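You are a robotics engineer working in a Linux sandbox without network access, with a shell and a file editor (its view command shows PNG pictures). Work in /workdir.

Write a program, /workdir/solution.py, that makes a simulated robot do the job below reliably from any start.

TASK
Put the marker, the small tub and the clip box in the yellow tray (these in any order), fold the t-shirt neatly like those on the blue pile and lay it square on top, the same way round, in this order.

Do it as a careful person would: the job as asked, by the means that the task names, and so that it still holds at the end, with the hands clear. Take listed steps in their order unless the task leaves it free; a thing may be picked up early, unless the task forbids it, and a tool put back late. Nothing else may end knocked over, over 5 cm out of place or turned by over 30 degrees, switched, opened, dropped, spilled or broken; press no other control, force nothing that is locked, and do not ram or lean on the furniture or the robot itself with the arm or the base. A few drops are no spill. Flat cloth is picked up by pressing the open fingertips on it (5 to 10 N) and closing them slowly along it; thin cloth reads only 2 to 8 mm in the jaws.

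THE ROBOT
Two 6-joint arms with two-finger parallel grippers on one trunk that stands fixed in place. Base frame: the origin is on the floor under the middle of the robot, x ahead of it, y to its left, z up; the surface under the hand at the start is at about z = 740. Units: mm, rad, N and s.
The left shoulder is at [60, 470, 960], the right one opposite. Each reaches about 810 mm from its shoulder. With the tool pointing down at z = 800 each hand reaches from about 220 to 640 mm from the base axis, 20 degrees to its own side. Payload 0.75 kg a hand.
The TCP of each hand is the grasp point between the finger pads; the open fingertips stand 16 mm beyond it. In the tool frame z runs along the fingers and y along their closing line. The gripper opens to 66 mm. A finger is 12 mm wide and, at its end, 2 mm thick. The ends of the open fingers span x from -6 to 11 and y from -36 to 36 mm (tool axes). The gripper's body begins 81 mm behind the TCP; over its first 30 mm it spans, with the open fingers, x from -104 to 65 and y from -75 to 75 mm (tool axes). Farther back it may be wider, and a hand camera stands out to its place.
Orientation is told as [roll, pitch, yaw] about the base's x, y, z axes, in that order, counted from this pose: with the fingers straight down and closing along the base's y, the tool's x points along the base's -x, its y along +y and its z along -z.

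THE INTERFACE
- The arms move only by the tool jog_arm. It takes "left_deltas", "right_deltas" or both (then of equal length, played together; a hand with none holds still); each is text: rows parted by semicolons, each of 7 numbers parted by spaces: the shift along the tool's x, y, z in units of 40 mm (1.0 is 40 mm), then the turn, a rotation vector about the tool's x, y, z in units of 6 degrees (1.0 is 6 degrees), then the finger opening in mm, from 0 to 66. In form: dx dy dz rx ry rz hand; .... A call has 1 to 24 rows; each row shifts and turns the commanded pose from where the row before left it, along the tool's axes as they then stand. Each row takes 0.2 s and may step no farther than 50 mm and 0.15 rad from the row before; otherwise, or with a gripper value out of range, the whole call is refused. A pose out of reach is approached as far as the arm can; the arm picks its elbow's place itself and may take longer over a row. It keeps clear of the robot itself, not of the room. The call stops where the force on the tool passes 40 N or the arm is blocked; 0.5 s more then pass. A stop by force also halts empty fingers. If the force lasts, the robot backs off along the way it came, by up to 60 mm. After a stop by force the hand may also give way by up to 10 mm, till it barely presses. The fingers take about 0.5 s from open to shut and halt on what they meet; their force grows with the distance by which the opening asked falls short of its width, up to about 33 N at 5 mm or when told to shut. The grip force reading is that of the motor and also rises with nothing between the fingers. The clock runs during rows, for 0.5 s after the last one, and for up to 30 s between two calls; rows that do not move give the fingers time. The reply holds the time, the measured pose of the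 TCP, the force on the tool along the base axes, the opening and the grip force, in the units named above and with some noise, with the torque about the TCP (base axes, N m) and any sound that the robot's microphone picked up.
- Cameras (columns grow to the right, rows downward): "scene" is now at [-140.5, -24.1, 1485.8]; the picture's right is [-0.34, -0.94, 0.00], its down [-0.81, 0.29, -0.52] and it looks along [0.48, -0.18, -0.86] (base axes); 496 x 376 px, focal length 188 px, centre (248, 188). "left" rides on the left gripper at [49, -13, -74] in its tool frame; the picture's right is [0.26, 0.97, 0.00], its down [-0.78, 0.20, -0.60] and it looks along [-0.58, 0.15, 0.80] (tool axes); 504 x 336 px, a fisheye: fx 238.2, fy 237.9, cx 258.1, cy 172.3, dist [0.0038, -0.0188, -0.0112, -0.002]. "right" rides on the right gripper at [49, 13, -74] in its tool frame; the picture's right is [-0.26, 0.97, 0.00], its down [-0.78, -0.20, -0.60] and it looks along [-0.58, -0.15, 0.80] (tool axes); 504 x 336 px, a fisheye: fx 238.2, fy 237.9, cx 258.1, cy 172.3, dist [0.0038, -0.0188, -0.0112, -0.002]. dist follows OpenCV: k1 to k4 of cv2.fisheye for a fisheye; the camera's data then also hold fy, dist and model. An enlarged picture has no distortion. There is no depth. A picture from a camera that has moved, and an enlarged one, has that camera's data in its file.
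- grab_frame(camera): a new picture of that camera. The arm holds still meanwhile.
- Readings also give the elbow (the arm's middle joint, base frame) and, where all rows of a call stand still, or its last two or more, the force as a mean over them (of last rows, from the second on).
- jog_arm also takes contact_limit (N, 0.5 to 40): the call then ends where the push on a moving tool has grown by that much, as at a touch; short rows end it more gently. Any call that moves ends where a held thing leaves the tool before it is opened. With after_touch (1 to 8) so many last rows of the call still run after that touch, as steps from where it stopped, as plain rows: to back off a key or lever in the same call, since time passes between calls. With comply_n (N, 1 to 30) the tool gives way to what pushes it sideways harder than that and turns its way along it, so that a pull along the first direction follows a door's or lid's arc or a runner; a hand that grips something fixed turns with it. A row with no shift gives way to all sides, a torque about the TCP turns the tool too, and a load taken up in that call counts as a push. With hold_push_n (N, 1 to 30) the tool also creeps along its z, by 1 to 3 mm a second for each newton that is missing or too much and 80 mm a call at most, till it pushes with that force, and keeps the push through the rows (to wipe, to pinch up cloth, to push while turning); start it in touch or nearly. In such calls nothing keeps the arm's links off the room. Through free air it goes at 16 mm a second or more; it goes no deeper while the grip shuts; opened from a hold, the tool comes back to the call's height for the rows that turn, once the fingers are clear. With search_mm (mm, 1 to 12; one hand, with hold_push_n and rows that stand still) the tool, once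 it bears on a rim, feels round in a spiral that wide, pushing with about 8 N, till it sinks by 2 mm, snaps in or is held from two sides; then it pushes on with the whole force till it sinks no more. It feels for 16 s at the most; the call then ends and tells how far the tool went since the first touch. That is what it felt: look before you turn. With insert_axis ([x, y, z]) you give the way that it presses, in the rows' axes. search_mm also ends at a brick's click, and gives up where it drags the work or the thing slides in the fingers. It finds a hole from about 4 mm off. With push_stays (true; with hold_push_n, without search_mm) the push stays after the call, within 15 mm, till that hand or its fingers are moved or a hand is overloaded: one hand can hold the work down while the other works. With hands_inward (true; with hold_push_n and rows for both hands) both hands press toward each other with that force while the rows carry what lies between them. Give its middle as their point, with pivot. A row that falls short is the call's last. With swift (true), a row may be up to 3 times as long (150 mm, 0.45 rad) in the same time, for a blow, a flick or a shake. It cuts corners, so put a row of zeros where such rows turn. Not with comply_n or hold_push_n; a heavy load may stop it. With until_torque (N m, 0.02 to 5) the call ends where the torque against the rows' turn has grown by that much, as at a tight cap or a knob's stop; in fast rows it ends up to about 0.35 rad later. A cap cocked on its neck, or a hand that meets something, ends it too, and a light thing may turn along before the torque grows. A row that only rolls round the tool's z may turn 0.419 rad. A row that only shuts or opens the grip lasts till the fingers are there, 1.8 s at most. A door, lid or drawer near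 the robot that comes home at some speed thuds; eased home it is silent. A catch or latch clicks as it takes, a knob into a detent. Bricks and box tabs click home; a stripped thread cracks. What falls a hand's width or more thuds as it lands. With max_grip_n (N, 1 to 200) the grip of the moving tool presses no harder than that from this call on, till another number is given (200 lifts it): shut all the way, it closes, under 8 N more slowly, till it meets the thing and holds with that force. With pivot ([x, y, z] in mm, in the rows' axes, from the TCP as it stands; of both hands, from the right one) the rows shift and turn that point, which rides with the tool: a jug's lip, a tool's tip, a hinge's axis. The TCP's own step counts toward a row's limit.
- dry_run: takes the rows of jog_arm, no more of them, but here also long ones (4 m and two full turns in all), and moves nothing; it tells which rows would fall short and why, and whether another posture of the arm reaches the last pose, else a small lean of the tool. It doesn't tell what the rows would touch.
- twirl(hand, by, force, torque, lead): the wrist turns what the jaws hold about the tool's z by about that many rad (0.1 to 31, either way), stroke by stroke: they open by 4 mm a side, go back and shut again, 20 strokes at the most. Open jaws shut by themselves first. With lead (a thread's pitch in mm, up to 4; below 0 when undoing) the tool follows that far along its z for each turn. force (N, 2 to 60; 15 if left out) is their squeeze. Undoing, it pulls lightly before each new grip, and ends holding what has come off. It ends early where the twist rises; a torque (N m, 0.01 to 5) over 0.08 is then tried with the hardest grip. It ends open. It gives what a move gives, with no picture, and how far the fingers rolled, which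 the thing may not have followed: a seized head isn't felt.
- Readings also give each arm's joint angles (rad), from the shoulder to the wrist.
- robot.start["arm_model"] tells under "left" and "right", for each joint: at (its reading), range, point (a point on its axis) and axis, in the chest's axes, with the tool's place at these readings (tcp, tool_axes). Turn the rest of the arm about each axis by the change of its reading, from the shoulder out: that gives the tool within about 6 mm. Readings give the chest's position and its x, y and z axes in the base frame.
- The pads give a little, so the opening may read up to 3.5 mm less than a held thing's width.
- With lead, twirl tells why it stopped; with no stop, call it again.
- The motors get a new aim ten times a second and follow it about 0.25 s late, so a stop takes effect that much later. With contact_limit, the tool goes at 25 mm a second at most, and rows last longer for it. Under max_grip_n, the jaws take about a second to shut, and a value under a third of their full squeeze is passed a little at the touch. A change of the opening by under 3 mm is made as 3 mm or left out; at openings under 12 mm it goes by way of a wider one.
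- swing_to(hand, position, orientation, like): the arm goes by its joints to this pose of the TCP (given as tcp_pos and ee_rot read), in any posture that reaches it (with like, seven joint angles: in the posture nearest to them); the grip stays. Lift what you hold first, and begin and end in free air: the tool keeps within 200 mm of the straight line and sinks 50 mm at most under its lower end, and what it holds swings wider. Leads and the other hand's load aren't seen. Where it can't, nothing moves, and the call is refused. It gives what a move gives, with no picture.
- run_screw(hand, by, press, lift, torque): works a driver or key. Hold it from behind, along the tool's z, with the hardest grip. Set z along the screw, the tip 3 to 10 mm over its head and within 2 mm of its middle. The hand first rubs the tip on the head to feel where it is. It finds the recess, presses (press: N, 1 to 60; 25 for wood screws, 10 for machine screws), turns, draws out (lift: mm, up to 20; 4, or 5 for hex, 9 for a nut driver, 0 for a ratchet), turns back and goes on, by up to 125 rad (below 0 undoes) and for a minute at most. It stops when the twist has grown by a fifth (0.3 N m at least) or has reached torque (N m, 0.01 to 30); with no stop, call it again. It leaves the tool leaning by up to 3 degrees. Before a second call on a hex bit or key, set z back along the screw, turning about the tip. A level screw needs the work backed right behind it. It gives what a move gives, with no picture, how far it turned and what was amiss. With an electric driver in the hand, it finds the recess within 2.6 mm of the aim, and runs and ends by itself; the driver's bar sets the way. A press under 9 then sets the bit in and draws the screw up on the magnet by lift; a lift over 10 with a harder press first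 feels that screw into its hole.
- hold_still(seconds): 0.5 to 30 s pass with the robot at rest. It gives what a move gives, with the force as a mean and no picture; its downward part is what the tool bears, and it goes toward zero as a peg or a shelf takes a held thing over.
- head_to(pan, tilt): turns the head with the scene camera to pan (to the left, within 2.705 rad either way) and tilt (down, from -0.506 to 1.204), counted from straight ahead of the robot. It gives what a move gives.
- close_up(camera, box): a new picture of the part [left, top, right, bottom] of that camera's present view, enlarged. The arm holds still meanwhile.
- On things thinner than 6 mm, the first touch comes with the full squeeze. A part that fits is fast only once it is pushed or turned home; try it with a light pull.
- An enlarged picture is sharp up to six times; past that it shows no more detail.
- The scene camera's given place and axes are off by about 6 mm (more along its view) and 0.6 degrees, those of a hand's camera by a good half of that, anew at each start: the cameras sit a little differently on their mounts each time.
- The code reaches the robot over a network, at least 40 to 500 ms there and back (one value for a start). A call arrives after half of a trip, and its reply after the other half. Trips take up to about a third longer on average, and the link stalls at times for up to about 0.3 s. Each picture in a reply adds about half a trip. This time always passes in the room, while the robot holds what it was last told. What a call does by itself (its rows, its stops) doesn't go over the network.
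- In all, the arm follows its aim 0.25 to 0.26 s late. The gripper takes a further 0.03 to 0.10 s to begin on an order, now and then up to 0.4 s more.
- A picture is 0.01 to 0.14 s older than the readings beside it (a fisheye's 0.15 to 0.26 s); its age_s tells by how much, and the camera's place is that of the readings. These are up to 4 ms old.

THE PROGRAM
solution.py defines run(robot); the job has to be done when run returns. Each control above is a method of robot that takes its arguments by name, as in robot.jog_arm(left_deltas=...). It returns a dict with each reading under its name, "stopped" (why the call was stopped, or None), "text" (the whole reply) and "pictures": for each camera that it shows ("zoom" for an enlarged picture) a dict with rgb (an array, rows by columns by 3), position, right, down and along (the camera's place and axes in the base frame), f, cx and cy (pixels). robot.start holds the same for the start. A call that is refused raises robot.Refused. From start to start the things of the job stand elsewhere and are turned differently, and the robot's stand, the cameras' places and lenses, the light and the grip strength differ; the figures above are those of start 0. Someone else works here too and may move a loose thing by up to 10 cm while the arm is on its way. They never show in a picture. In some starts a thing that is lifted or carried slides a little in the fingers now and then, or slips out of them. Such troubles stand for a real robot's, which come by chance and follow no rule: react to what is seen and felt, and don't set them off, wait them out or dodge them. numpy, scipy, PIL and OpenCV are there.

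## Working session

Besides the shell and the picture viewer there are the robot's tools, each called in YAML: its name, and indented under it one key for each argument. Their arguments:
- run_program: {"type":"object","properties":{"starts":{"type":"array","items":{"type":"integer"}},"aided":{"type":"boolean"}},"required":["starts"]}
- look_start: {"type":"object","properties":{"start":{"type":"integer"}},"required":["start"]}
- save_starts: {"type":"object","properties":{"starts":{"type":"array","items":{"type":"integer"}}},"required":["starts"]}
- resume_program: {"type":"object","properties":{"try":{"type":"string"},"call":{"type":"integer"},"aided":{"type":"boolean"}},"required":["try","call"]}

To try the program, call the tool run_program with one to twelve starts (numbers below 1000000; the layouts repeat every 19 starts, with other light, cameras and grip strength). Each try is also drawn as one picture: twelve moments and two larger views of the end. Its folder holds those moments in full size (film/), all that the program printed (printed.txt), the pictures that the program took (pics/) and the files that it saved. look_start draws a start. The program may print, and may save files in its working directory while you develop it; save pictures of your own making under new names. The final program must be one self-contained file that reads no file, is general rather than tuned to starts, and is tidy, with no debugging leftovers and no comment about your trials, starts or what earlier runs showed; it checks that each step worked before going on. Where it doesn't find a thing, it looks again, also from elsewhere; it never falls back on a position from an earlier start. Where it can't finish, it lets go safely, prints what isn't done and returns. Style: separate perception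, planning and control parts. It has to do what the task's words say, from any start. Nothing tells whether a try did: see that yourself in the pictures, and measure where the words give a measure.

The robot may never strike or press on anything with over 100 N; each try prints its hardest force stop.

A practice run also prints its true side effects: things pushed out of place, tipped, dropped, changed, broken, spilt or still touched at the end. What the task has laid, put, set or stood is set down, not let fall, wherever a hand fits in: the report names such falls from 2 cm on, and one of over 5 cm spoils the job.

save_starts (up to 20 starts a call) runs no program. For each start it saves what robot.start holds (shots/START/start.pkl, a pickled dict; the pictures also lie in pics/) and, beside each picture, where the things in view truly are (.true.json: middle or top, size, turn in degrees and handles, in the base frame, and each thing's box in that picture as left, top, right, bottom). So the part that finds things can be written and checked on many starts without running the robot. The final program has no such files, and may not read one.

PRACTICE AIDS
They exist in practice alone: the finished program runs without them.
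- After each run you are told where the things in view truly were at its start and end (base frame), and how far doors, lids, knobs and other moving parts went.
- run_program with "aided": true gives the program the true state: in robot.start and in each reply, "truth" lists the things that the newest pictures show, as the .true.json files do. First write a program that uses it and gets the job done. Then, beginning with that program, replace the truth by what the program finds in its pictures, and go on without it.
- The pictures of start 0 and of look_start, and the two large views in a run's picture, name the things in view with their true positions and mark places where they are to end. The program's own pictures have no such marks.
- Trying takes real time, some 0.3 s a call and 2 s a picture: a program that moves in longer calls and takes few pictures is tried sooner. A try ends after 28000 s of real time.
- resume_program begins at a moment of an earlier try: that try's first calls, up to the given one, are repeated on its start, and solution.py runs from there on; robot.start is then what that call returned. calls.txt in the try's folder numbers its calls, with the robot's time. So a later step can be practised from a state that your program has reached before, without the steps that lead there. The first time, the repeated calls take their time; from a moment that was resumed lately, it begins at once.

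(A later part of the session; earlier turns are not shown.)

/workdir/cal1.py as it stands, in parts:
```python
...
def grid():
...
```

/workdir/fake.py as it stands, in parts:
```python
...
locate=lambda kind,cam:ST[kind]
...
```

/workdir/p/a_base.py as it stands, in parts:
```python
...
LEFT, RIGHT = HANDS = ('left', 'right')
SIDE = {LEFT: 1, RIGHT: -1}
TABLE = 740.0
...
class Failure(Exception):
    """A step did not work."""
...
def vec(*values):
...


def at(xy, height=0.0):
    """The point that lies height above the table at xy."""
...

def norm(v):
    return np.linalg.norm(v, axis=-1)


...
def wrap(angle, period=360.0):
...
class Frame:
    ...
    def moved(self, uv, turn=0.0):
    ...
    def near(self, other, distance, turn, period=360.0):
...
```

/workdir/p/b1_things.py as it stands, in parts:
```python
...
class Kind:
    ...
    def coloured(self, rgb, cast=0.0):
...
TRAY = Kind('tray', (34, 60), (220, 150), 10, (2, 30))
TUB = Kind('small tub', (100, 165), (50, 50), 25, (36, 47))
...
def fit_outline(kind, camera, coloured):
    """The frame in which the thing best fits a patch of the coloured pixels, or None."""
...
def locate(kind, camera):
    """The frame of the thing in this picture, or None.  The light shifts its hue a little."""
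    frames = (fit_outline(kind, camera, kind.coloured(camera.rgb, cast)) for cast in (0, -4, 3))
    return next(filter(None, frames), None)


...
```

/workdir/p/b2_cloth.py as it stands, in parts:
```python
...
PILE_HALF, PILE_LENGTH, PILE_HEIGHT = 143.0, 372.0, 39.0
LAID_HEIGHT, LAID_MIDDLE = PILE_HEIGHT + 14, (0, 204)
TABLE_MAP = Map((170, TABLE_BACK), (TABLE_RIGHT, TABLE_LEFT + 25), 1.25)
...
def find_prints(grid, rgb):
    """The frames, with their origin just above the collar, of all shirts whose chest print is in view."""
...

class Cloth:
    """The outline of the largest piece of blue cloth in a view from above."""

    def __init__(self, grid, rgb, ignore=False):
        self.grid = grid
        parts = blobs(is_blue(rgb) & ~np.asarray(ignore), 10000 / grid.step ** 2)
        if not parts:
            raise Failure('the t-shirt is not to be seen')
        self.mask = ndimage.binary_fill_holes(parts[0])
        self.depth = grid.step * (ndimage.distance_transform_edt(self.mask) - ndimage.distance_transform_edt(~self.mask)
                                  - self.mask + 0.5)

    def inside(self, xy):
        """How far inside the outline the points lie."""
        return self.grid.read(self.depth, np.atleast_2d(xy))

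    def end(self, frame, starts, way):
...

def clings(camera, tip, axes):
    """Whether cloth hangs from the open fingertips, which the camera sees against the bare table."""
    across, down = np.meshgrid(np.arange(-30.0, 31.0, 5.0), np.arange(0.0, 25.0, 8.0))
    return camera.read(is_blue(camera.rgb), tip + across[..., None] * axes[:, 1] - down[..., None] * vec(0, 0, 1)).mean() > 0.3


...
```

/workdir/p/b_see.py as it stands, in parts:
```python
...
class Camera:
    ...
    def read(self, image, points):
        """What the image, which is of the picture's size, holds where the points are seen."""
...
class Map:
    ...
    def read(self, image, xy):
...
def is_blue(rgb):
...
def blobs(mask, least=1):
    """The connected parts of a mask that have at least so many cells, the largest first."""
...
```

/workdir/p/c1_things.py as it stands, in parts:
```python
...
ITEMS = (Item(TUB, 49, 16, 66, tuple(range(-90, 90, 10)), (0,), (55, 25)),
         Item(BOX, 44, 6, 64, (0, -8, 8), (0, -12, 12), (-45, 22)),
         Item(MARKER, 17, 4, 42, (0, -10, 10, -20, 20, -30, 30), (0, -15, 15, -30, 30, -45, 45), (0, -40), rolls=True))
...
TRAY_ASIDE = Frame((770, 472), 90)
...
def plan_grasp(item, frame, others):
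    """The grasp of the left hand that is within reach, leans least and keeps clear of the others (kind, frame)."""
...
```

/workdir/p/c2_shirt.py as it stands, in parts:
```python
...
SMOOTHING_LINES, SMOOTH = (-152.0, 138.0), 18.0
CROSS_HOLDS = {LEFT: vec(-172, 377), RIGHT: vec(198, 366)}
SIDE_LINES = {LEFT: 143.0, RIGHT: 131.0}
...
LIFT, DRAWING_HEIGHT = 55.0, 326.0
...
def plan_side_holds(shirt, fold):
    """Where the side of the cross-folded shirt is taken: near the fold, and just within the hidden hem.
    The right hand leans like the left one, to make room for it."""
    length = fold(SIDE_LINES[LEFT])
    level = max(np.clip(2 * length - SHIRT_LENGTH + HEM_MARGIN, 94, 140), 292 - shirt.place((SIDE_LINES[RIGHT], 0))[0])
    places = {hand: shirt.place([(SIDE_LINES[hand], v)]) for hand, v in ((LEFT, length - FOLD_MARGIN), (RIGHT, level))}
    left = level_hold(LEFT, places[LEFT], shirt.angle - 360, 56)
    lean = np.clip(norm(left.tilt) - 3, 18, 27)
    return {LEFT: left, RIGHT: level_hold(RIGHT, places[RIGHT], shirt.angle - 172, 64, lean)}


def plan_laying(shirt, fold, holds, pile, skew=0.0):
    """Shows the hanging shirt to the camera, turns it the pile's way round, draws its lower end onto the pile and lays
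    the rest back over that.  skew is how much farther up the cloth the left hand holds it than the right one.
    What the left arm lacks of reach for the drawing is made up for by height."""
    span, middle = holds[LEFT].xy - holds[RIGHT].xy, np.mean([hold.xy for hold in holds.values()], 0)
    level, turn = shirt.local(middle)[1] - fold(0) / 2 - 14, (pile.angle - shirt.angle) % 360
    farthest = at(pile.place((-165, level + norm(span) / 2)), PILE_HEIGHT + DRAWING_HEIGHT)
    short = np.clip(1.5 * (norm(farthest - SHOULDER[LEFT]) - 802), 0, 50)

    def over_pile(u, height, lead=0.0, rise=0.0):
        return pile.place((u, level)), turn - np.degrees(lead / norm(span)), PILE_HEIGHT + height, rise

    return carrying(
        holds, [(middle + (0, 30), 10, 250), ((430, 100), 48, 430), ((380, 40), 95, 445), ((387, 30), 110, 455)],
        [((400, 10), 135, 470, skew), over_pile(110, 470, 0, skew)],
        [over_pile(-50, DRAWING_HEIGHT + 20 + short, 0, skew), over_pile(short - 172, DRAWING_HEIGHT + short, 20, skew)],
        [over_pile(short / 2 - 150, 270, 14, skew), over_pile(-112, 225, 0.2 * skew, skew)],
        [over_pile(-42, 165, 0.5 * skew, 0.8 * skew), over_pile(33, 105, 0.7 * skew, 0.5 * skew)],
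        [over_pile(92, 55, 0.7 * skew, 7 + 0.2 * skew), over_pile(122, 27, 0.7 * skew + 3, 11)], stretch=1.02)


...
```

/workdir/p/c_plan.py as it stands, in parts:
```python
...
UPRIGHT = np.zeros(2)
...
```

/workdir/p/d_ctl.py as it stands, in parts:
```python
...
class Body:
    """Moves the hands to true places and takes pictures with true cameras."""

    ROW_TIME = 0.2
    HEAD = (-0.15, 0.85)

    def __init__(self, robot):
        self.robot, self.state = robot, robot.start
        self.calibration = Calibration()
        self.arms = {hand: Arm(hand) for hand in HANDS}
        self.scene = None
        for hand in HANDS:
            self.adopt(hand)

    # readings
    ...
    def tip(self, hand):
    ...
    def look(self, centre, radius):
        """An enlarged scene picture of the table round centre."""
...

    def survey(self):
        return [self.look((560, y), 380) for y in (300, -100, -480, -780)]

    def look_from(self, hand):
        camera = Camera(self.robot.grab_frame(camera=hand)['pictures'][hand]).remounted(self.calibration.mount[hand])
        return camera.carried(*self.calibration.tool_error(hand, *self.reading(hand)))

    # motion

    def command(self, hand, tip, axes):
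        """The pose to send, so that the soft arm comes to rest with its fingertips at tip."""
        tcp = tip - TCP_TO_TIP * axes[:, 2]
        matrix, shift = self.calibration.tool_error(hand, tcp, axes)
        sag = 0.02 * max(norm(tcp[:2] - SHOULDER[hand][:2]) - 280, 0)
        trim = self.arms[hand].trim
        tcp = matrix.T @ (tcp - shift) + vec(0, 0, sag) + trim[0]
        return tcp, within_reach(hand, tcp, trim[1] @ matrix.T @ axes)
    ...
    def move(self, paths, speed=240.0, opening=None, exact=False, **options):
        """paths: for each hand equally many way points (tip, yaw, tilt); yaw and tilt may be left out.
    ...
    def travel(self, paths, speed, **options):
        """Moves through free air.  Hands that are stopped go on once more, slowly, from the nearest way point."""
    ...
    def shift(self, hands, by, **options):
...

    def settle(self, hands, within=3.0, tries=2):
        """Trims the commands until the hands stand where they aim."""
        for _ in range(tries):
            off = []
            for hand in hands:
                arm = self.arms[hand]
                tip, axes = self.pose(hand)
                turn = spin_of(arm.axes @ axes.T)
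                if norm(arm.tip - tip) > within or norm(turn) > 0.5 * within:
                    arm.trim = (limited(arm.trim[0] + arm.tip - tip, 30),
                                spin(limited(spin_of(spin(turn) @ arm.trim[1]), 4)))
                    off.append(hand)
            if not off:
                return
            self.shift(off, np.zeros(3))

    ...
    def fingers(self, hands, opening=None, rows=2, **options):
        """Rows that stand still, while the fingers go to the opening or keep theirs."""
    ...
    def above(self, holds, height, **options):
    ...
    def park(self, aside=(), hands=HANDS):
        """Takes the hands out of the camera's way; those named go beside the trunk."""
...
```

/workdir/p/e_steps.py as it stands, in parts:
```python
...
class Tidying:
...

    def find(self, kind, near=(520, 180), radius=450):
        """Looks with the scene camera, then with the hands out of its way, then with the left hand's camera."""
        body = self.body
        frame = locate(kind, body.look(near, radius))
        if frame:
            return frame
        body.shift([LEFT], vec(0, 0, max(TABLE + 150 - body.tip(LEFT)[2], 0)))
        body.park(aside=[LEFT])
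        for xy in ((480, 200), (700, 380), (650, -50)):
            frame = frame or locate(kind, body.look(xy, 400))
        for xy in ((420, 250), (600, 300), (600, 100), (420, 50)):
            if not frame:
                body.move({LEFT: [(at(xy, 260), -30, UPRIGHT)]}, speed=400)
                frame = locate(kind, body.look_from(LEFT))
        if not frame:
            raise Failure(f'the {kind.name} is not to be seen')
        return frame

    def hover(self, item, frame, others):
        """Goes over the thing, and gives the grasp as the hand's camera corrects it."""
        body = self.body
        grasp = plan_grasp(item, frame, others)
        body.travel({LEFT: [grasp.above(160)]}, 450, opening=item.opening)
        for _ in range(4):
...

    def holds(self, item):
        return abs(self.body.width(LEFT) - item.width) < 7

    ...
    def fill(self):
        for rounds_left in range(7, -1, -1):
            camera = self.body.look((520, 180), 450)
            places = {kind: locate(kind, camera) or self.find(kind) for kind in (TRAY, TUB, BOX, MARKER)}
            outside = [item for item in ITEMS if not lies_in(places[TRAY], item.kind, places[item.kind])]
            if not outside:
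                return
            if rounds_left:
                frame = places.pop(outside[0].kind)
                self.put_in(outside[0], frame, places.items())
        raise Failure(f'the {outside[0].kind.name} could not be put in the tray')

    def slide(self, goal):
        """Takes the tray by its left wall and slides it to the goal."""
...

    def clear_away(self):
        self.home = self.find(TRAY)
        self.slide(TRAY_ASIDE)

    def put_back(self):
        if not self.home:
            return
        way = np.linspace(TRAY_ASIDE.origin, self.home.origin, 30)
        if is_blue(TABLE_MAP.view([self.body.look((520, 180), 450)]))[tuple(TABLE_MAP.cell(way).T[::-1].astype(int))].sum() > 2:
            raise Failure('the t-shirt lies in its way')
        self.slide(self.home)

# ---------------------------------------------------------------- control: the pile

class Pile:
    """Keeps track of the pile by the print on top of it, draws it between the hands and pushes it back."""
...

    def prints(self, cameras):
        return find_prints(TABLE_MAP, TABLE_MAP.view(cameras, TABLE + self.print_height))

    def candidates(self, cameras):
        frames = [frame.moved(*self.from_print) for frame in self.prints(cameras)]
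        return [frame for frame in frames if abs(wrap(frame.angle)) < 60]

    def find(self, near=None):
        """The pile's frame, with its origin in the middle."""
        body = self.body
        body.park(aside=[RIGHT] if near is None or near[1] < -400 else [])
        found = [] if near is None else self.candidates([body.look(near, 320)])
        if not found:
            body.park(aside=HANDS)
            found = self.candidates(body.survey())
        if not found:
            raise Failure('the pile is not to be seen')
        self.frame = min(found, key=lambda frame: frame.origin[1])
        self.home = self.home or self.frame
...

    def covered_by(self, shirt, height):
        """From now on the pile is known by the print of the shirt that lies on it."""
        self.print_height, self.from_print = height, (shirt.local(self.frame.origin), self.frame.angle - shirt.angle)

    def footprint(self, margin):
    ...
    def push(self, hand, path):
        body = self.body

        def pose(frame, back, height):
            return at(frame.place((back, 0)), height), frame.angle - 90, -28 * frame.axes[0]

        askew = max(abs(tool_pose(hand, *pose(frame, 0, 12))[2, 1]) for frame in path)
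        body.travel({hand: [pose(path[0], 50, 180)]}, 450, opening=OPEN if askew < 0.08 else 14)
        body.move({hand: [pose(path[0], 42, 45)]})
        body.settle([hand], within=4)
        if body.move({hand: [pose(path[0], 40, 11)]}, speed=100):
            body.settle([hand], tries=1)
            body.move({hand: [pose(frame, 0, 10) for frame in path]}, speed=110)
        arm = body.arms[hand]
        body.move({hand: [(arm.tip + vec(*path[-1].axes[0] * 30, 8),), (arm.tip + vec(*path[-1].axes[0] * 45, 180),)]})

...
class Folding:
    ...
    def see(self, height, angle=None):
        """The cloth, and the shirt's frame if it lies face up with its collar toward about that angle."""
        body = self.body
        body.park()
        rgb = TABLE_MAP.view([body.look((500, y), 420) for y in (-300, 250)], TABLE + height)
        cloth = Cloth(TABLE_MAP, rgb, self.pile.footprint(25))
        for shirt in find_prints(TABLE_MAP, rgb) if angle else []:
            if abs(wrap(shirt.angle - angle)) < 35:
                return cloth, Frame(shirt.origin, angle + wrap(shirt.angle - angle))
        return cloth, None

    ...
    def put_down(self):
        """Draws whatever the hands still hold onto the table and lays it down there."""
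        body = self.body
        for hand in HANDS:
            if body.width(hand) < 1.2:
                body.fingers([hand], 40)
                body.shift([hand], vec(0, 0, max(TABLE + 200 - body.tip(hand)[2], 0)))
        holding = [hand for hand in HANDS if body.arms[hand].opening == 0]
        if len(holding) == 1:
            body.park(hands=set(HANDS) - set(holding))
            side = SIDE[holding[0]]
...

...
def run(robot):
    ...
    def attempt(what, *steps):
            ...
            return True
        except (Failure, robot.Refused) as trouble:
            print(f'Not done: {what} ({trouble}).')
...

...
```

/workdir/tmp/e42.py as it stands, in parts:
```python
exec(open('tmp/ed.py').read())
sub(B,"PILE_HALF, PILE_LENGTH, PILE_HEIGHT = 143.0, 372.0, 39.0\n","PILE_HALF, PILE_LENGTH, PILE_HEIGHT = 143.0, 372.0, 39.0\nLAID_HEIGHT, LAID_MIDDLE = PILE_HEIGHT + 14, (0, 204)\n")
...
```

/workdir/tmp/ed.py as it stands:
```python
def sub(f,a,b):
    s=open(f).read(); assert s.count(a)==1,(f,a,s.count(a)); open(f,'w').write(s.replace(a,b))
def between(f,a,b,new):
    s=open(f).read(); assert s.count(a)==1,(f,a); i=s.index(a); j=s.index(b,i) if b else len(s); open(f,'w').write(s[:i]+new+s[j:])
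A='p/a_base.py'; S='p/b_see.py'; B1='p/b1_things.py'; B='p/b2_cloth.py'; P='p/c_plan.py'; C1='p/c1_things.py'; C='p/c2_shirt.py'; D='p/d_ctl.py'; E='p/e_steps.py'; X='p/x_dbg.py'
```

View /workdir/tmp/b.png

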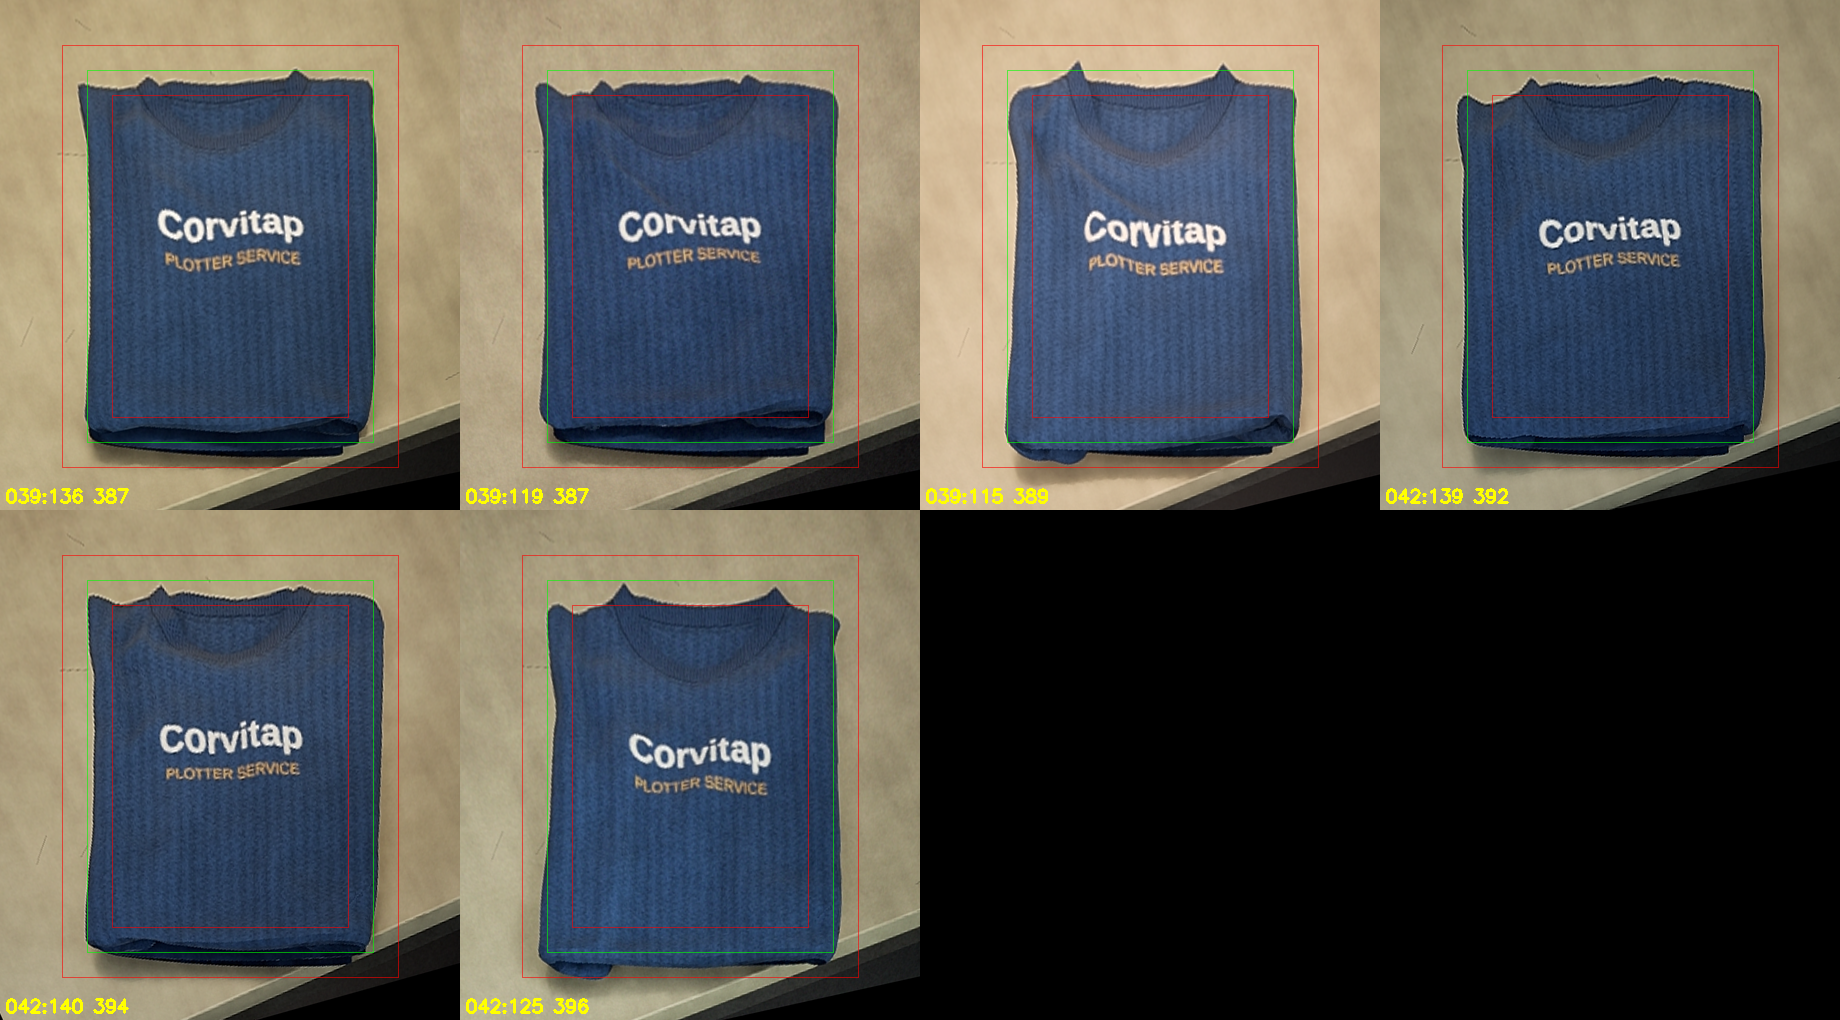

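```bash
cd /workdir && for d in runs/039* runs/042*; do echo $d $(grep -E "^EDGE" $d/log.txt | tail -1) $(grep -E "DROOP" $d/log.txt | tr '\n' ' ') $(grep "=> see_folded" $d/log.txt | tail -1 | grep -o "F(.*") $(grep "## Folding.pinch" $d/log.txt | tail -1 | grep -o "{left:H.*\])}" | head -1); done | sort -k3 -n | cut -c6-220
```

```text
042_start127 EDGE 373.7 377 371 DROOP 1.0 F(216,229;182.0)) {left:H(575,98;-178;[23. 1.]), right:H(315,101;10;[20. 4.])}
039_start113 EDGE 374.8 376 374 DROOP 6.0 F(217,239;180.1)) {left:H(574,97;-180;[22. 0.]), right:H(311,109;13;[20. 5.])}
039_start121 EDGE 374.8 372 377 DROOP 13.0 DROOP 7.0 F(212,232;179.2)) {left:H(570,83;-181;[25. -0.]), right:H(305,99;7;[22. 3.])}
042_start124 EDGE 375.3 380 370 DROOP 0.0 F(213,227;181.1)) {left:H(569,90;-179;[23. 0.]), right:H(310,97;9;[20. 3.])}
042_start132 EDGE 378.0 378 378 DROOP 5.0 F(209,237;179.8)) {left:H(569,92;-180;[22. -0.]), right:H(305,105;8;[22. 3.])}
042_start142 EDGE 379.0 386 372 DROOP 1.0 F(218,222;183.5)) {left:H(582,101;-176;[26. 2.]), right:H(320,97;12;[23. 5.])}
039_start114 EDGE 380.0 380 380 DROOP 0.0 F(210,245;179.2)) {left:H(571,97;-181;[21. -0.]), right:H(309,113;12;[23. 5.])}
042_start129 EDGE 380.0 380 380 DROOP 10.0 F(211,230;181.1)) {left:H(577,94;-179;[25. 0.]), right:H(315,101;9;[22. 3.])}
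039_start135 EDGE 380.1 378 382 DROOP 2.0 F(213,232;180.6)) {left:H(580,93;-179;[26. 0.]), right:H(320,102;9;[23. 4.])}
042_start131 EDGE 380.8 383 379 DROOP -1.0 F(207,239;180.2)) {left:H(569,97;-180;[21. 0.]), right:H(306,108;13;[19. 4.])}
039_start118 EDGE 382.0 380 384 DROOP -1.0 F(207,250;178.0)) {left:H(568,94;-182;[20. -1.]), right:H(310,115;16;[21. 6.])}
042_start134 EDGE 382.8 378 388 DROOP 0.0 F(207,242;179.4)) {left:H(576,96;-181;[23. -0.]), right:H(322,110;12;[24. 5.])}
039_start120 EDGE 383.0 387 379 DROOP 6.0 F(203,229;181.7)) {left:H(569,97;-178;[21. 1.]), right:H(307,101;10;[18. 3.])}
039_start123 EDGE 383.0 376 390 DROOP -1.0 F(209,242;179.3)) {left:H(581,95;-181;[25. -0.]), right:H(329,110;12;[26. 6.])}
039_start130 EDGE 383.0 383 383 DROOP -3.0 F(209,242;180.3)) {left:H(576,101;-180;[22. 0.]), right:H(317,112;13;[23. 5.])}
042_start126 EDGE 384.0 384 384 DROOP -1.0 F(208,252;178.7)) {left:H(571,101;-181;[20. -0.]), right:H(314,119;17;[24. 7.])}
042_start128 EDGE 384.2 383 386 DROOP -2.0 F(208,240;179.8)) {left:H(576,96;-180;[23. -0.]), right:H(320,109;13;[22. 5.])}
039_start122 EDGE 385.0 385 385 DROOP 0.0 F(205,239;180.0)) {left:H(572,96;-180;[22. -0.]), right:H(315,108;13;[21. 5.])}
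039_start136 EDGE 386.6 393 381 DROOP 5.0 F(208,220;183.3)) {left:H(580,99;-177;[26. 2.]), right:H(319,96;11;[23. 5.])}
039_start119 EDGE 387.2 390 384 DROOP 3.0 F(199,229;181.5)) {left:H(571,95;-179;[22. 1.]), right:H(313,100;9;[19. 3.])}
039_start115 EDGE 389.1 388 390 DROOP 2.0 F(206,242;179.9)) {left:H(579,98;-180;[24. -0.]), right:H(326,111;13;[25. 6.])}
042_start139 EDGE 391.6 391 392 DROOP 2.0 F(200,236;180.1)) {left:H(576,94;-180;[24. 0.]), right:H(326,106;13;[21. 5.])}
042_start140 EDGE 394.0 394 394 DROOP 0.0 F(200,229;181.6)) {left:H(581,96;-178;[26. 1.]), right:H(333,101;10;[23. 4.])}
042_start125 EDGE 396.5 390 403 DROOP 3.0 F(196,262;177.2)) {left:H(575,100;-183;[21. -1.]), right:H(330,124;20;[27. 10.])}
```

```bash
cd /workdir && cat > tmp/e43.py <<'EOF'
exec(open('tmp/ed.py').read())
sub(C,"CROSS_HOLDS = {LEFT: vec(-172, 377), RIGHT: vec(198, 366)}","CROSS_HOLDS = {LEFT: vec(-172, 386), RIGHT: vec(198, 375)}")
sub(C,"HEM_MARGIN, 94, 140)","HEM_MARGIN, 94, 150)")
sub(C,"over_pile(short - 172, DRAWING_HEIGHT + short, 20, skew)","over_pile(short - 171, DRAWING_HEIGHT + short, 20, skew)")
sub(C,"[over_pile(short / 2 - 150, 270, 14, skew), over_pile(-112, 225,","[over_pile(short / 2 - 149, 270, 14, skew), over_pile(-111, 225,")
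sub(C,"[over_pile(-42, 165, 0.5 * skew, 0.8 * skew), over_pile(33, 105,","[over_pile(-41, 165, 0.5 * skew, 0.8 * skew), over_pile(34, 105,")
sub(C,"[over_pile(92, 55, 0.7 * skew, 7 + 0.2 * skew), over_pile(122, 27,","[over_pile(93, 55, 0.7 * skew, 7 + 0.2 * skew), over_pile(123, 27,")
sub(B,"PILE_HEIGHT + 14, (0, 204)","PILE_HEIGHT + 14, (0, 208)")
# pile push
sub(E,"pose(path[0], 40, 11)","pose(path[0], 40, 13)")
sub(E,"pose(frame, 0, 10) for frame in path","pose(frame, 0, 12) for frame in path")
# search
sub(D,"    HEAD = (-0.15, 0.85)\n","""    HEAD = (-0.15, 0.85)
    LOOKOUTS = {LEFT: ((420, 250), (600, 300), (600, 100), (420, 50)), RIGHT: ((520, -200), (520, -450), (520, -700))}
""")
sub(D,"    # motion\n",'''    def search(self, name, finder, cameras):
        """What the finder makes of the pictures.  If that is nothing, it gets pictures of the whole table with the
        hands aside, and then pictures from the hands' cameras."""
        found = finder(cameras)
        if not found:
            self.rise(HANDS, 150)
            self.park(aside=HANDS)
            found = finder(self.survey())
        for hand, places in self.LOOKOUTS.items():
            for xy in places:
                if not found:
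                    self.travel({hand: [(at(xy, 260), -30 * SIDE[hand], UPRIGHT)]}, 400)
                    self.fingers([hand])
                    found = finder([self.look_from(hand)])
                    self.park(hands=[hand])
        if not found:
            raise Failure(f'the {name} is not to be seen')
        return found

    # motion
''')
sub(D,"    def settle(self, hands,",'''    def rise(self, hands, height):
        """Lifts those of the hands that are lower than that."""
        for hand in hands:
            if self.tip(hand)[2] < TABLE + height:
                self.move({hand: [(at(self.arms[hand].tip, height),)]})

    def settle(self, hands,''')
between(E,"    def find(self, kind, near=(520, 180), radius=450):","    def holds(self, item):",'''    def find(self, kind, near=(520, 180), radius=450):
        def finder(cameras):
            return first(locate(kind, camera) for camera in cameras)

        return self.body.search(kind.name, finder, [self.body.look(near, radius)])

    def hover(self, item, frame, others):
        """Goes over the thing, and gives the grasp as the hand's camera corrects it."""
        body = self.body
        grasp = plan_grasp(item, frame, others)
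        body.travel({LEFT: [grasp.above(160)]}, 450, opening=item.opening)
        body.move({LEFT: [grasp.above(90)]})
        for _ in range(3):
            body.fingers([LEFT])
            seen = locate(item.kind, body.look_from(LEFT))
            if seen and seen.near(frame, 12, 180 if item.kind is TUB else 8, 180):
                return replace(grasp, xy=grasp.xy + seen.origin - frame.origin)
            frame = seen or self.find(item.kind)
            grasp = plan_grasp(item, frame, others)
            body.move({LEFT: [grasp.above(90)]})
        return grasp

''')
sub(A,"def norm(v):","""def first(values):
    return next(filter(None, values), None)


def norm(v):""")
sub(B1,"""    frames = (fit_outline(kind, camera, kind.coloured(camera.rgb, cast)) for cast in (0, -4, 3))
    return next(filter(None, frames), None)
""","""    return first(fit_outline(kind, camera, kind.coloured(camera.rgb, cast)) for cast in (0, -4, 3))
""")
sub(E,"""            outside = [item for item in ITEMS""","""            self.home = self.home or places[TRAY]
            outside = [item for item in ITEMS""")
between(E,"    def clear_away(self):","\n\n# ---------------------------------------------------------------- control: the pile",'''    def clear_away(self):
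        self.slide(TRAY_ASIDE)

    def put_back(self):
        way = np.linspace(self.find(TRAY).origin, self.home.origin, 30)
        cloth = is_blue(TABLE_MAP.view([self.body.look((520, 180), 450)]))
        if TABLE_MAP.read(cloth, way).sum() > 2:
            raise Failure('the t-shirt lies in its way')
        self.slide(self.home)
''')
between(E,"    def prints(self, cameras):","    def covered_by(",'''    def candidates(self, cameras):
        prints = find_prints(TABLE_MAP, TABLE_MAP.view(cameras, TABLE + self.print_height))
        frames = [frame.moved(*self.from_print) for frame in prints]
        return [frame for frame in frames if abs(wrap(frame.angle)) < 60]

    def find(self, near=None):
        """The pile's frame, with its origin in the middle."""
        body = self.body
        body.park(aside=[RIGHT] if near is None or near[1] < -400 else [])
        found = body.search('pile', self.candidates, [] if near is None else [body.look(near, 320)])
        self.frame = min(found, key=lambda frame: frame.origin[1])
        self.home = self.home or self.frame
        return self.frame

''')
between(B,"class Cloth:","    def inside(",'''class Cloth:
    """The outline of a piece of cloth in a view from above."""

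    def __init__(self, grid, mask):
        self.grid = grid
        within, without = (ndimage.distance_transform_edt(part) for part in (mask, ~mask))
        self.depth = grid.step * (within - without - mask + 0.5)

''')
sub(B,"def clings(camera, tip, axes):",'''def find_cloth(grid, rgb, ignore):
    """The largest piece of blue cloth beside what is to be ignored, or None."""
    parts = blobs(is_blue(rgb) & ~ignore, 10000 / grid.step ** 2)
    return Cloth(grid, ndimage.binary_fill_holes(parts[0])) if parts else None


def clings(camera, tip, axes):''')
between(E,"        body = self.body\n        body.park()\n        rgb = TABLE_MAP.view([body.look((500, y), 420)","        for shirt in find_prints(TABLE_MAP, rgb) if angle",'''        def finder(cameras):
            view = TABLE_MAP.view(cameras, TABLE + height)
            found = find_cloth(TABLE_MAP, view, self.pile.footprint(25))
            return found and (found, view)

        body = self.body
        body.park()
        cloth, rgb = body.search('t-shirt', finder, [body.look((500, y), 420) for y in (-300, 250)])
''')
sub(E,"                body.shift([hand], vec(0, 0, max(TABLE + 200 - body.tip(hand)[2], 0)))\n","                body.rise([hand], 200)\n")
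sub(E,"        except (Failure, robot.Refused) as trouble:","        except Exception as trouble:")
EOF
python3 tmp/e43.py; grep -n "\bfirst\b" p/[a-e]*.py | grep -v '"""' | cut -c1-170; grep -n "\.mask" p/[a-e]*.py p/x_*.py fake.py mock.py| cut -c1-160; awk 'length>120{print FILENAME":"FNR": "length}' p/[a-e]*.py | wc -l
```

```text
p/a_base.py:47:def first(values):
p/b1_things.py:64:    return first(fit_outline(kind, camera, kind.coloured(camera.rgb, cast)) for cast in (0, -4, 3))
p/c2_shirt.py:37:    return [{hand: path[first:last] for hand, path in paths.items()} for first, last in zip(ends, ends[1:])]
p/d_ctl.py:115:        for first in range(0, len(next(iter(rows.values()))), 24):
p/d_ctl.py:119:                turning[hand] = norm(spin_of(arm.sent[1].T @ track[first:first + 24][-1][1])) > 2
p/d_ctl.py:120:                for tcp, axes, opening in track[first:first + 24]:
p/d_ctl.py:183:        first = self.command(hand, *pose(start))
p/d_ctl.py:184:        leftover = last[0] - first[0], spin_of(last[1] @ first[1].T)
p/e_steps.py:14:            return first(locate(kind, camera) for camera in cameras)
30
```

```bash
cd /workdir && awk 'length>120{print FILENAME":"FNR": "$0}' p/[a-e]*.py; cat mock.py | head -60
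```

```text
p/b1_things.py:53:             return np.r_[np.where(cut_off & (excess > 0), 0.03 * excess, excess), swell, swell, slender * (angle - long_way - 90)]
p/b2_cloth.py:53:         return np.array([steps[np.argmax(self.inside(frame.place(start + np.outer(steps, way))) < 0)] for start in starts])
p/b2_cloth.py:58:         return np.poly1d(theilslopes(200 + self.end(shirt, [(u, 200) for u in across], (0, 1)), across, method='joint')[:2])
p/b2_cloth.py:65:         """The place farthest out in the direction where both open fingertips stand that far within the cloth, and the yaw."""
p/b2_cloth.py:85:     return camera.read(is_blue(camera.rgb), tip + across[..., None] * axes[:, 1] - down[..., None] * vec(0, 0, 1)).mean() > 0.3
p/b2_cloth.py:90:     outward, depths, steps = unit((left - right) * (1, 1, 0)), np.arange(60.0, 301.0, 10.0), np.arange(110.0, -70.0, -1.0)
p/b2_cloth.py:91:     blue = camera.read(is_blue(camera.rgb), left + steps[:, None] * outward - depths[:, None, None] * vec(0, 0, 1)) > 0.5
p/b_see.py:163:                     fine = [(a - c) / (2 * (a - 2 * b + c) - 1e-9) for a, b, c in (score[v, u - 1:u + 2], score[v - 1:v + 2, u])]
p/b_see.py:175:                 error = least_squares(lambda e: np.r_[(camera.remounted(e).hit(rays) - places).ravel(), e[:3] / 5, e[3:] / 15],
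p/b_see.py:201:                 pairs.append((hand, joint_axes(hand, tcp, axes), camera, rays, scene.local(np.c_[places, np.full(len(places), TABLE)])))
p/c2_shirt.py:22:     the middle between the holds, how far the cloth has been turned, the height, and how much higher the left hand is."""
p/c2_shirt.py:49:         return {hand: [(at((x, y + SIDE[hand] * 258), height), 0, UPRIGHT) for x, y, height in stations] for hand in HANDS}
p/c2_shirt.py:67:     """Along the line at u, the left hand keeps the shoulder in place while the right one draws the hem to its full length."""
p/c2_shirt.py:69:     return starts, {**starts, RIGHT: replace(starts[RIGHT], xy=starts[RIGHT].xy + (SHIRT_LENGTH - hem(u)) * shirt.axes[1])}
p/c2_shirt.py:81:     return carrying(holds, [(holds[RIGHT].xy + span / 2 + (15, 0), 0, 200), ((440, 100), turn - 55, 440), ((330, y), turn - 5, 450),
p/c2_shirt.py:83:                     [((x, y), turn, height) for x, height in ((215, 400), (215, 270), (300, 140), (510, 80), (568, 28))])
p/c2_shirt.py:120:         [over_pile(-50, DRAWING_HEIGHT + 20 + short, 0, skew), over_pile(short - 171, DRAWING_HEIGHT + short, 20, skew)],
p/c2_shirt.py:128:     return [{RIGHT: Hold(xy, pile.angle, level_tilt(RIGHT, at(xy, LAID_HEIGHT), pile.angle)[0], 50)} for xy in pile.place(PATS)]
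p/c2_shirt.py:157:         return np.r_[(end.origin - home.origin) / 8, (end.angle - home.angle) / 5, rates / np.where(rates > 0, 0.2, 0.1)]
p/c2_shirt.py:161:     length, rate = least_squares(misfit, vec(distance / count + 10, *np.zeros(count)), x_scale=vec(50, *np.full(count, 0.1)),
p/c_plan.py:57:     return poses[np.argmin(np.maximum(distance - WRIST_REACH - 7, 0) + 200 * np.maximum(shoulder - 1.21, 0) + 0.1 * angles)]
p/c_plan.py:100:     excesses = (distance - WRIST_REACH, 200 * (shoulder - 1.15), angle(hinge, np.cross((0, 0, 1), wrist - SHOULDER[hand])) - 95,
p/c_plan.py:101:                 18 - bend, bend - 118, angle(hinge, poses[:, :, 1]) - 157, angle(fingers, vec(0, 0, -1)) - steepest_tilt(tip))
p/c_plan.py:106:     """Way points through the tips for a hand that holds one end of a ridge of cloth, which is turned about the vertical.
p/c_plan.py:109:     stands = spin(np.outer(roll, ridge)) @ spin(np.outer(pitch, np.cross(ridge, (0, 0, 1)))) @ tool_axes(hold.yaw, hold.tilt)
p/d_ctl.py:167:         nearest = np.argmin(sum(norm(np.array([point[0] for point in path]) - self.tip(hand)) for hand, path in paths.items()))
p/d_ctl.py:234:         done = self.send({hand: [(*self.arms[hand].sent, self.arms[hand].opening if opening is None else opening)] * rows
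p/d_ctl.py:295:                 self.move({hand: [(tip, yaw * SIDE[hand], lean * toward(azimuth(hand, tip)))] for hand, tip in tips.items()}, speed=400)
p/e_steps.py:230:                 if all(body.state[hand + '_force'][2] > 0.6 * push or before[hand] - body.tip(hand)[2] < 1.5 for hand in hands):
p/e_steps.py:279:             yaws = {hand: np.clip(body.arms[hand].yaw, *(azimuth(hand, tip) + vec(-120, 120))) for hand, tip in tips.items()}
import sys,os,pickle,json,runpy,numpy as np,glob,cv2
from scipy.spatial.transform import Rotation as Rot
from viz import load
R0=np.diag([-1.,1,-1])
class Refused(Exception): pass
class Mock:
    Refused=Refused
    def __init__(s,st):
        s.start=pickle.load(open(f'/workdir/shots/{st}/start.pkl','rb')); s.truth=json.load(open(f'/workdir/shots/{st}/pics/000_scene.true.json'))['things']; s.start['truth']=s.truth
        s.p={h:np.array(s.start[h+'_tcp_pos']) for h in('left','right')}; s.R={h:Rot.from_euler('xyz',s.start[h+'_ee_rot']).as_matrix()@R0 for h in s.p}; s.w={h:66 for h in s.p}; s.t=0; s.held=0; s.stage='table'
        s.z=[load(f) for f in sorted(glob.glob('/workdir/runs/008_start0/pics/*zoom.png'))]; s.k=0; s.j6={h:None for h in s.p}
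    def rep(s):
        r=dict(s.start,stopped=None,t=s.t,pictures={},text='')
        for h in s.p: r.update({h+'_tcp_pos':list(s.p[h]),h+'_ee_rot':list(Rot.from_matrix(s.R[h]@R0).as_euler('xyz')),h+'_gripper_width':max(s.w[h],s.held),h+'_finger_force':33 if s.w[h]<4 else 0})
        return r
    def jog_arm(s,swift=False,**k):
        for h in s.p:
            if h+'_deltas' not in k: continue
            rows=np.array([[float(x) for x in r.split()] for r in k[h+'_deltas'].split(';')]); assert len(rows)<=24
            worst=(0,); bad=None
            for r in rows:
                m=3 if swift else 1
                assert np.linalg.norm(r[:3])*40<=50*m and np.linalg.norm(r[3:6])*np.radians(6)<=.15*m and 0<=r[6]<=66,r
                s.p[h]=s.p[h]+s.R[h]@r[:3]*40; s.R[h]=s.R[h]@Rot.from_rotvec(r[3:6]*np.radians(6)).as_matrix(); s.w[h]=r[6]
                d=np.linalg.norm(s.p[h]-200*s.R[h][:,2]-[60,470 if h=='left' else -470,960])
                sh=np.array([60,470 if h=='left' else -470,960.]); J=G['joint_axes'](h,s.p[h],s.R[h]); a5=J[4][0]
                j6=np.degrees(np.arctan2(np.cross(a5,s.R[h][:,1])@s.R[h][:,2],a5@s.R[h][:,1]))
                if s.j6[h] is not None: j6=s.j6[h]+(j6-s.j6[h]+180)%360-180
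                s.j6[h]=j6; j5=np.degrees(np.arccos(np.clip(J[3][0]@s.R[h][:,2],-1,1))); j4=np.degrees(np.arccos(np.clip(a5@J[1][0],-1,1)))
                if abs(j6)>168 or j5<12 or j5>124 or j4>100: bad=(round(j4),round(j5),round(j6),s.p[h].round().tolist())
                worst=max(worst,(d,tuple(s.p[h].round().tolist())))
            if bad: print('JOINT',h,bad,'t',round(s.t))
            if worst[0]>603: print('REACH',h,worst[1],round(worst[0]),'t',round(s.t))
        s.t+=.2*len(rows)+.7; return s.rep()
    def swing_to(s,hand,position,orientation,like=None): s.j6[hand]=s.j6[hand] if like else None; s.p[hand]=np.array(position); s.R[hand]=Rot.from_euler('xyz',orientation).as_matrix()@R0; return s.rep()
    def head_to(s,**k): return s.rep()
    def hold_still(s,**k): return s.rep()
    def grab_frame(s,camera): return dict(pictures={camera:load('/workdir/runs/003_start0/pics/010_scene.png') if camera=='scene' else s.start['pictures'][camera]},truth=s.truth)
    def close_up(s,camera,box):
        assert 0<=box[0]<box[2]<=496 and 0<=box[1]<box[3]<=376,box
        s.k+=1; z=s.z[(s.k-1)%4] if s.stage=='table' else s.stage[s.k%len(s.stage)]
        return dict(pictures={'zoom':z},truth=s.truth)
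os.makedirs('tmp/mock',exist_ok=True); os.chdir('tmp/mock')
for st in sys.argv[1:]:
    g={'__name__':'sol'}; exec(compile(open('/workdir/solution.py').read(),'/workdir/solution.py','exec'),g); g['Calibration'].solve=lambda *a:True
    G=g; m=Mock(int(st)); g['M']=m; g['load']=load; exec(open('/workdir/fake.py').read(),g)
    g['run'](m); print(st,'ok',round(m.t))
```

```bash
cd /workdir && ls p old runs | head -120 && wc -l p/*.py && cat mk.sh && cat tmp/ed.py
```

```text
old:
p019
p020
p021
p023
p024
p025
p026
p027
p031
p033
p037
p038
p038pre
p039
p042
sol027.py
sol031.py
sol033.py
x
x_try_039.py
x_v_039.py

p:
a_base.py
b1_things.py
b2_cloth.py
b_see.py
c1_things.py
c2_shirt.py
c_plan.py
d_ctl.py
e_steps.py
x_dbg.py
x_lay.py
x_probe.py
x_res.py
x_try.py
x_v.py
x_var.py

runs:
002_start1
003_start0
004_start0
005_start0
005_start5
005_start8
006_start0
006_start2
006_start3
006_start4
006_start6
006_start7
007_start0
007_start10
007_start11
007_start12
007_start2
007_start3
007_start4
007_start6
007_start7
007_start9
008_start0
008_start3
008_start5
008_start8
009_start0
009_start2
009_start3
009_start4
009_start6
009_start7
010_start0
010_start2
010_start3
010_start4
010_start6
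010_start7
011_start0
011_start2
011_start3
011_start4
011_start6
011_start7
011_start8
011_start9
012_start0
012_start2
012_start3
012_start4
012_start6
012_start7
013_start0
013_start2
013_start3
013_start4
013_start6
013_start7
014_start0
014_start10
014_start11
014_start12
014_start13
014_start16
014_start2
014_start3
014_start4
014_start6
014_start7
014_start9
015_start0
015_start10
015_start2
015_start6
015_start7
015_start9
016_start0
017_start10
  144 p/a_base.py
   72 p/b1_things.py
   96 p/b2_cloth.py
  222 p/b_see.py
   73 p/c1_things.py
  164 p/c2_shirt.py
  121 p/c_plan.py
  300 p/d_ctl.py
  404 p/e_steps.py
   95 p/x_dbg.py
   38 p/x_lay.py
   33 p/x_probe.py
    1 p/x_res.py
    9 p/x_try.py
   24 p/x_v.py
   29 p/x_var.py
 1825 total
#!/bin/bash
cd /workdir/p; cat "$@" > ../solution.py; python3 -c "import ast;ast.parse(open('../solution.py').read())"
def sub(f,a,b):
    s=open(f).read(); assert s.count(a)==1,(f,a,s.count(a)); open(f,'w').write(s.replace(a,b))
def between(f,a,b,new):
    s=open(f).read(); assert s.count(a)==1,(f,a); i=s.index(a); j=s.index(b,i) if b else len(s); open(f,'w').write(s[:i]+new+s[j:])
A='p/a_base.py'; S='p/b_see.py'; B1='p/b1_things.py'; B='p/b2_cloth.py'; P='p/c_plan.py'; C1='p/c1_things.py'; C='p/c2_shirt.py'; D='p/d_ctl.py'; E='p/e_steps.py'; X='p/x_dbg.py'
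```

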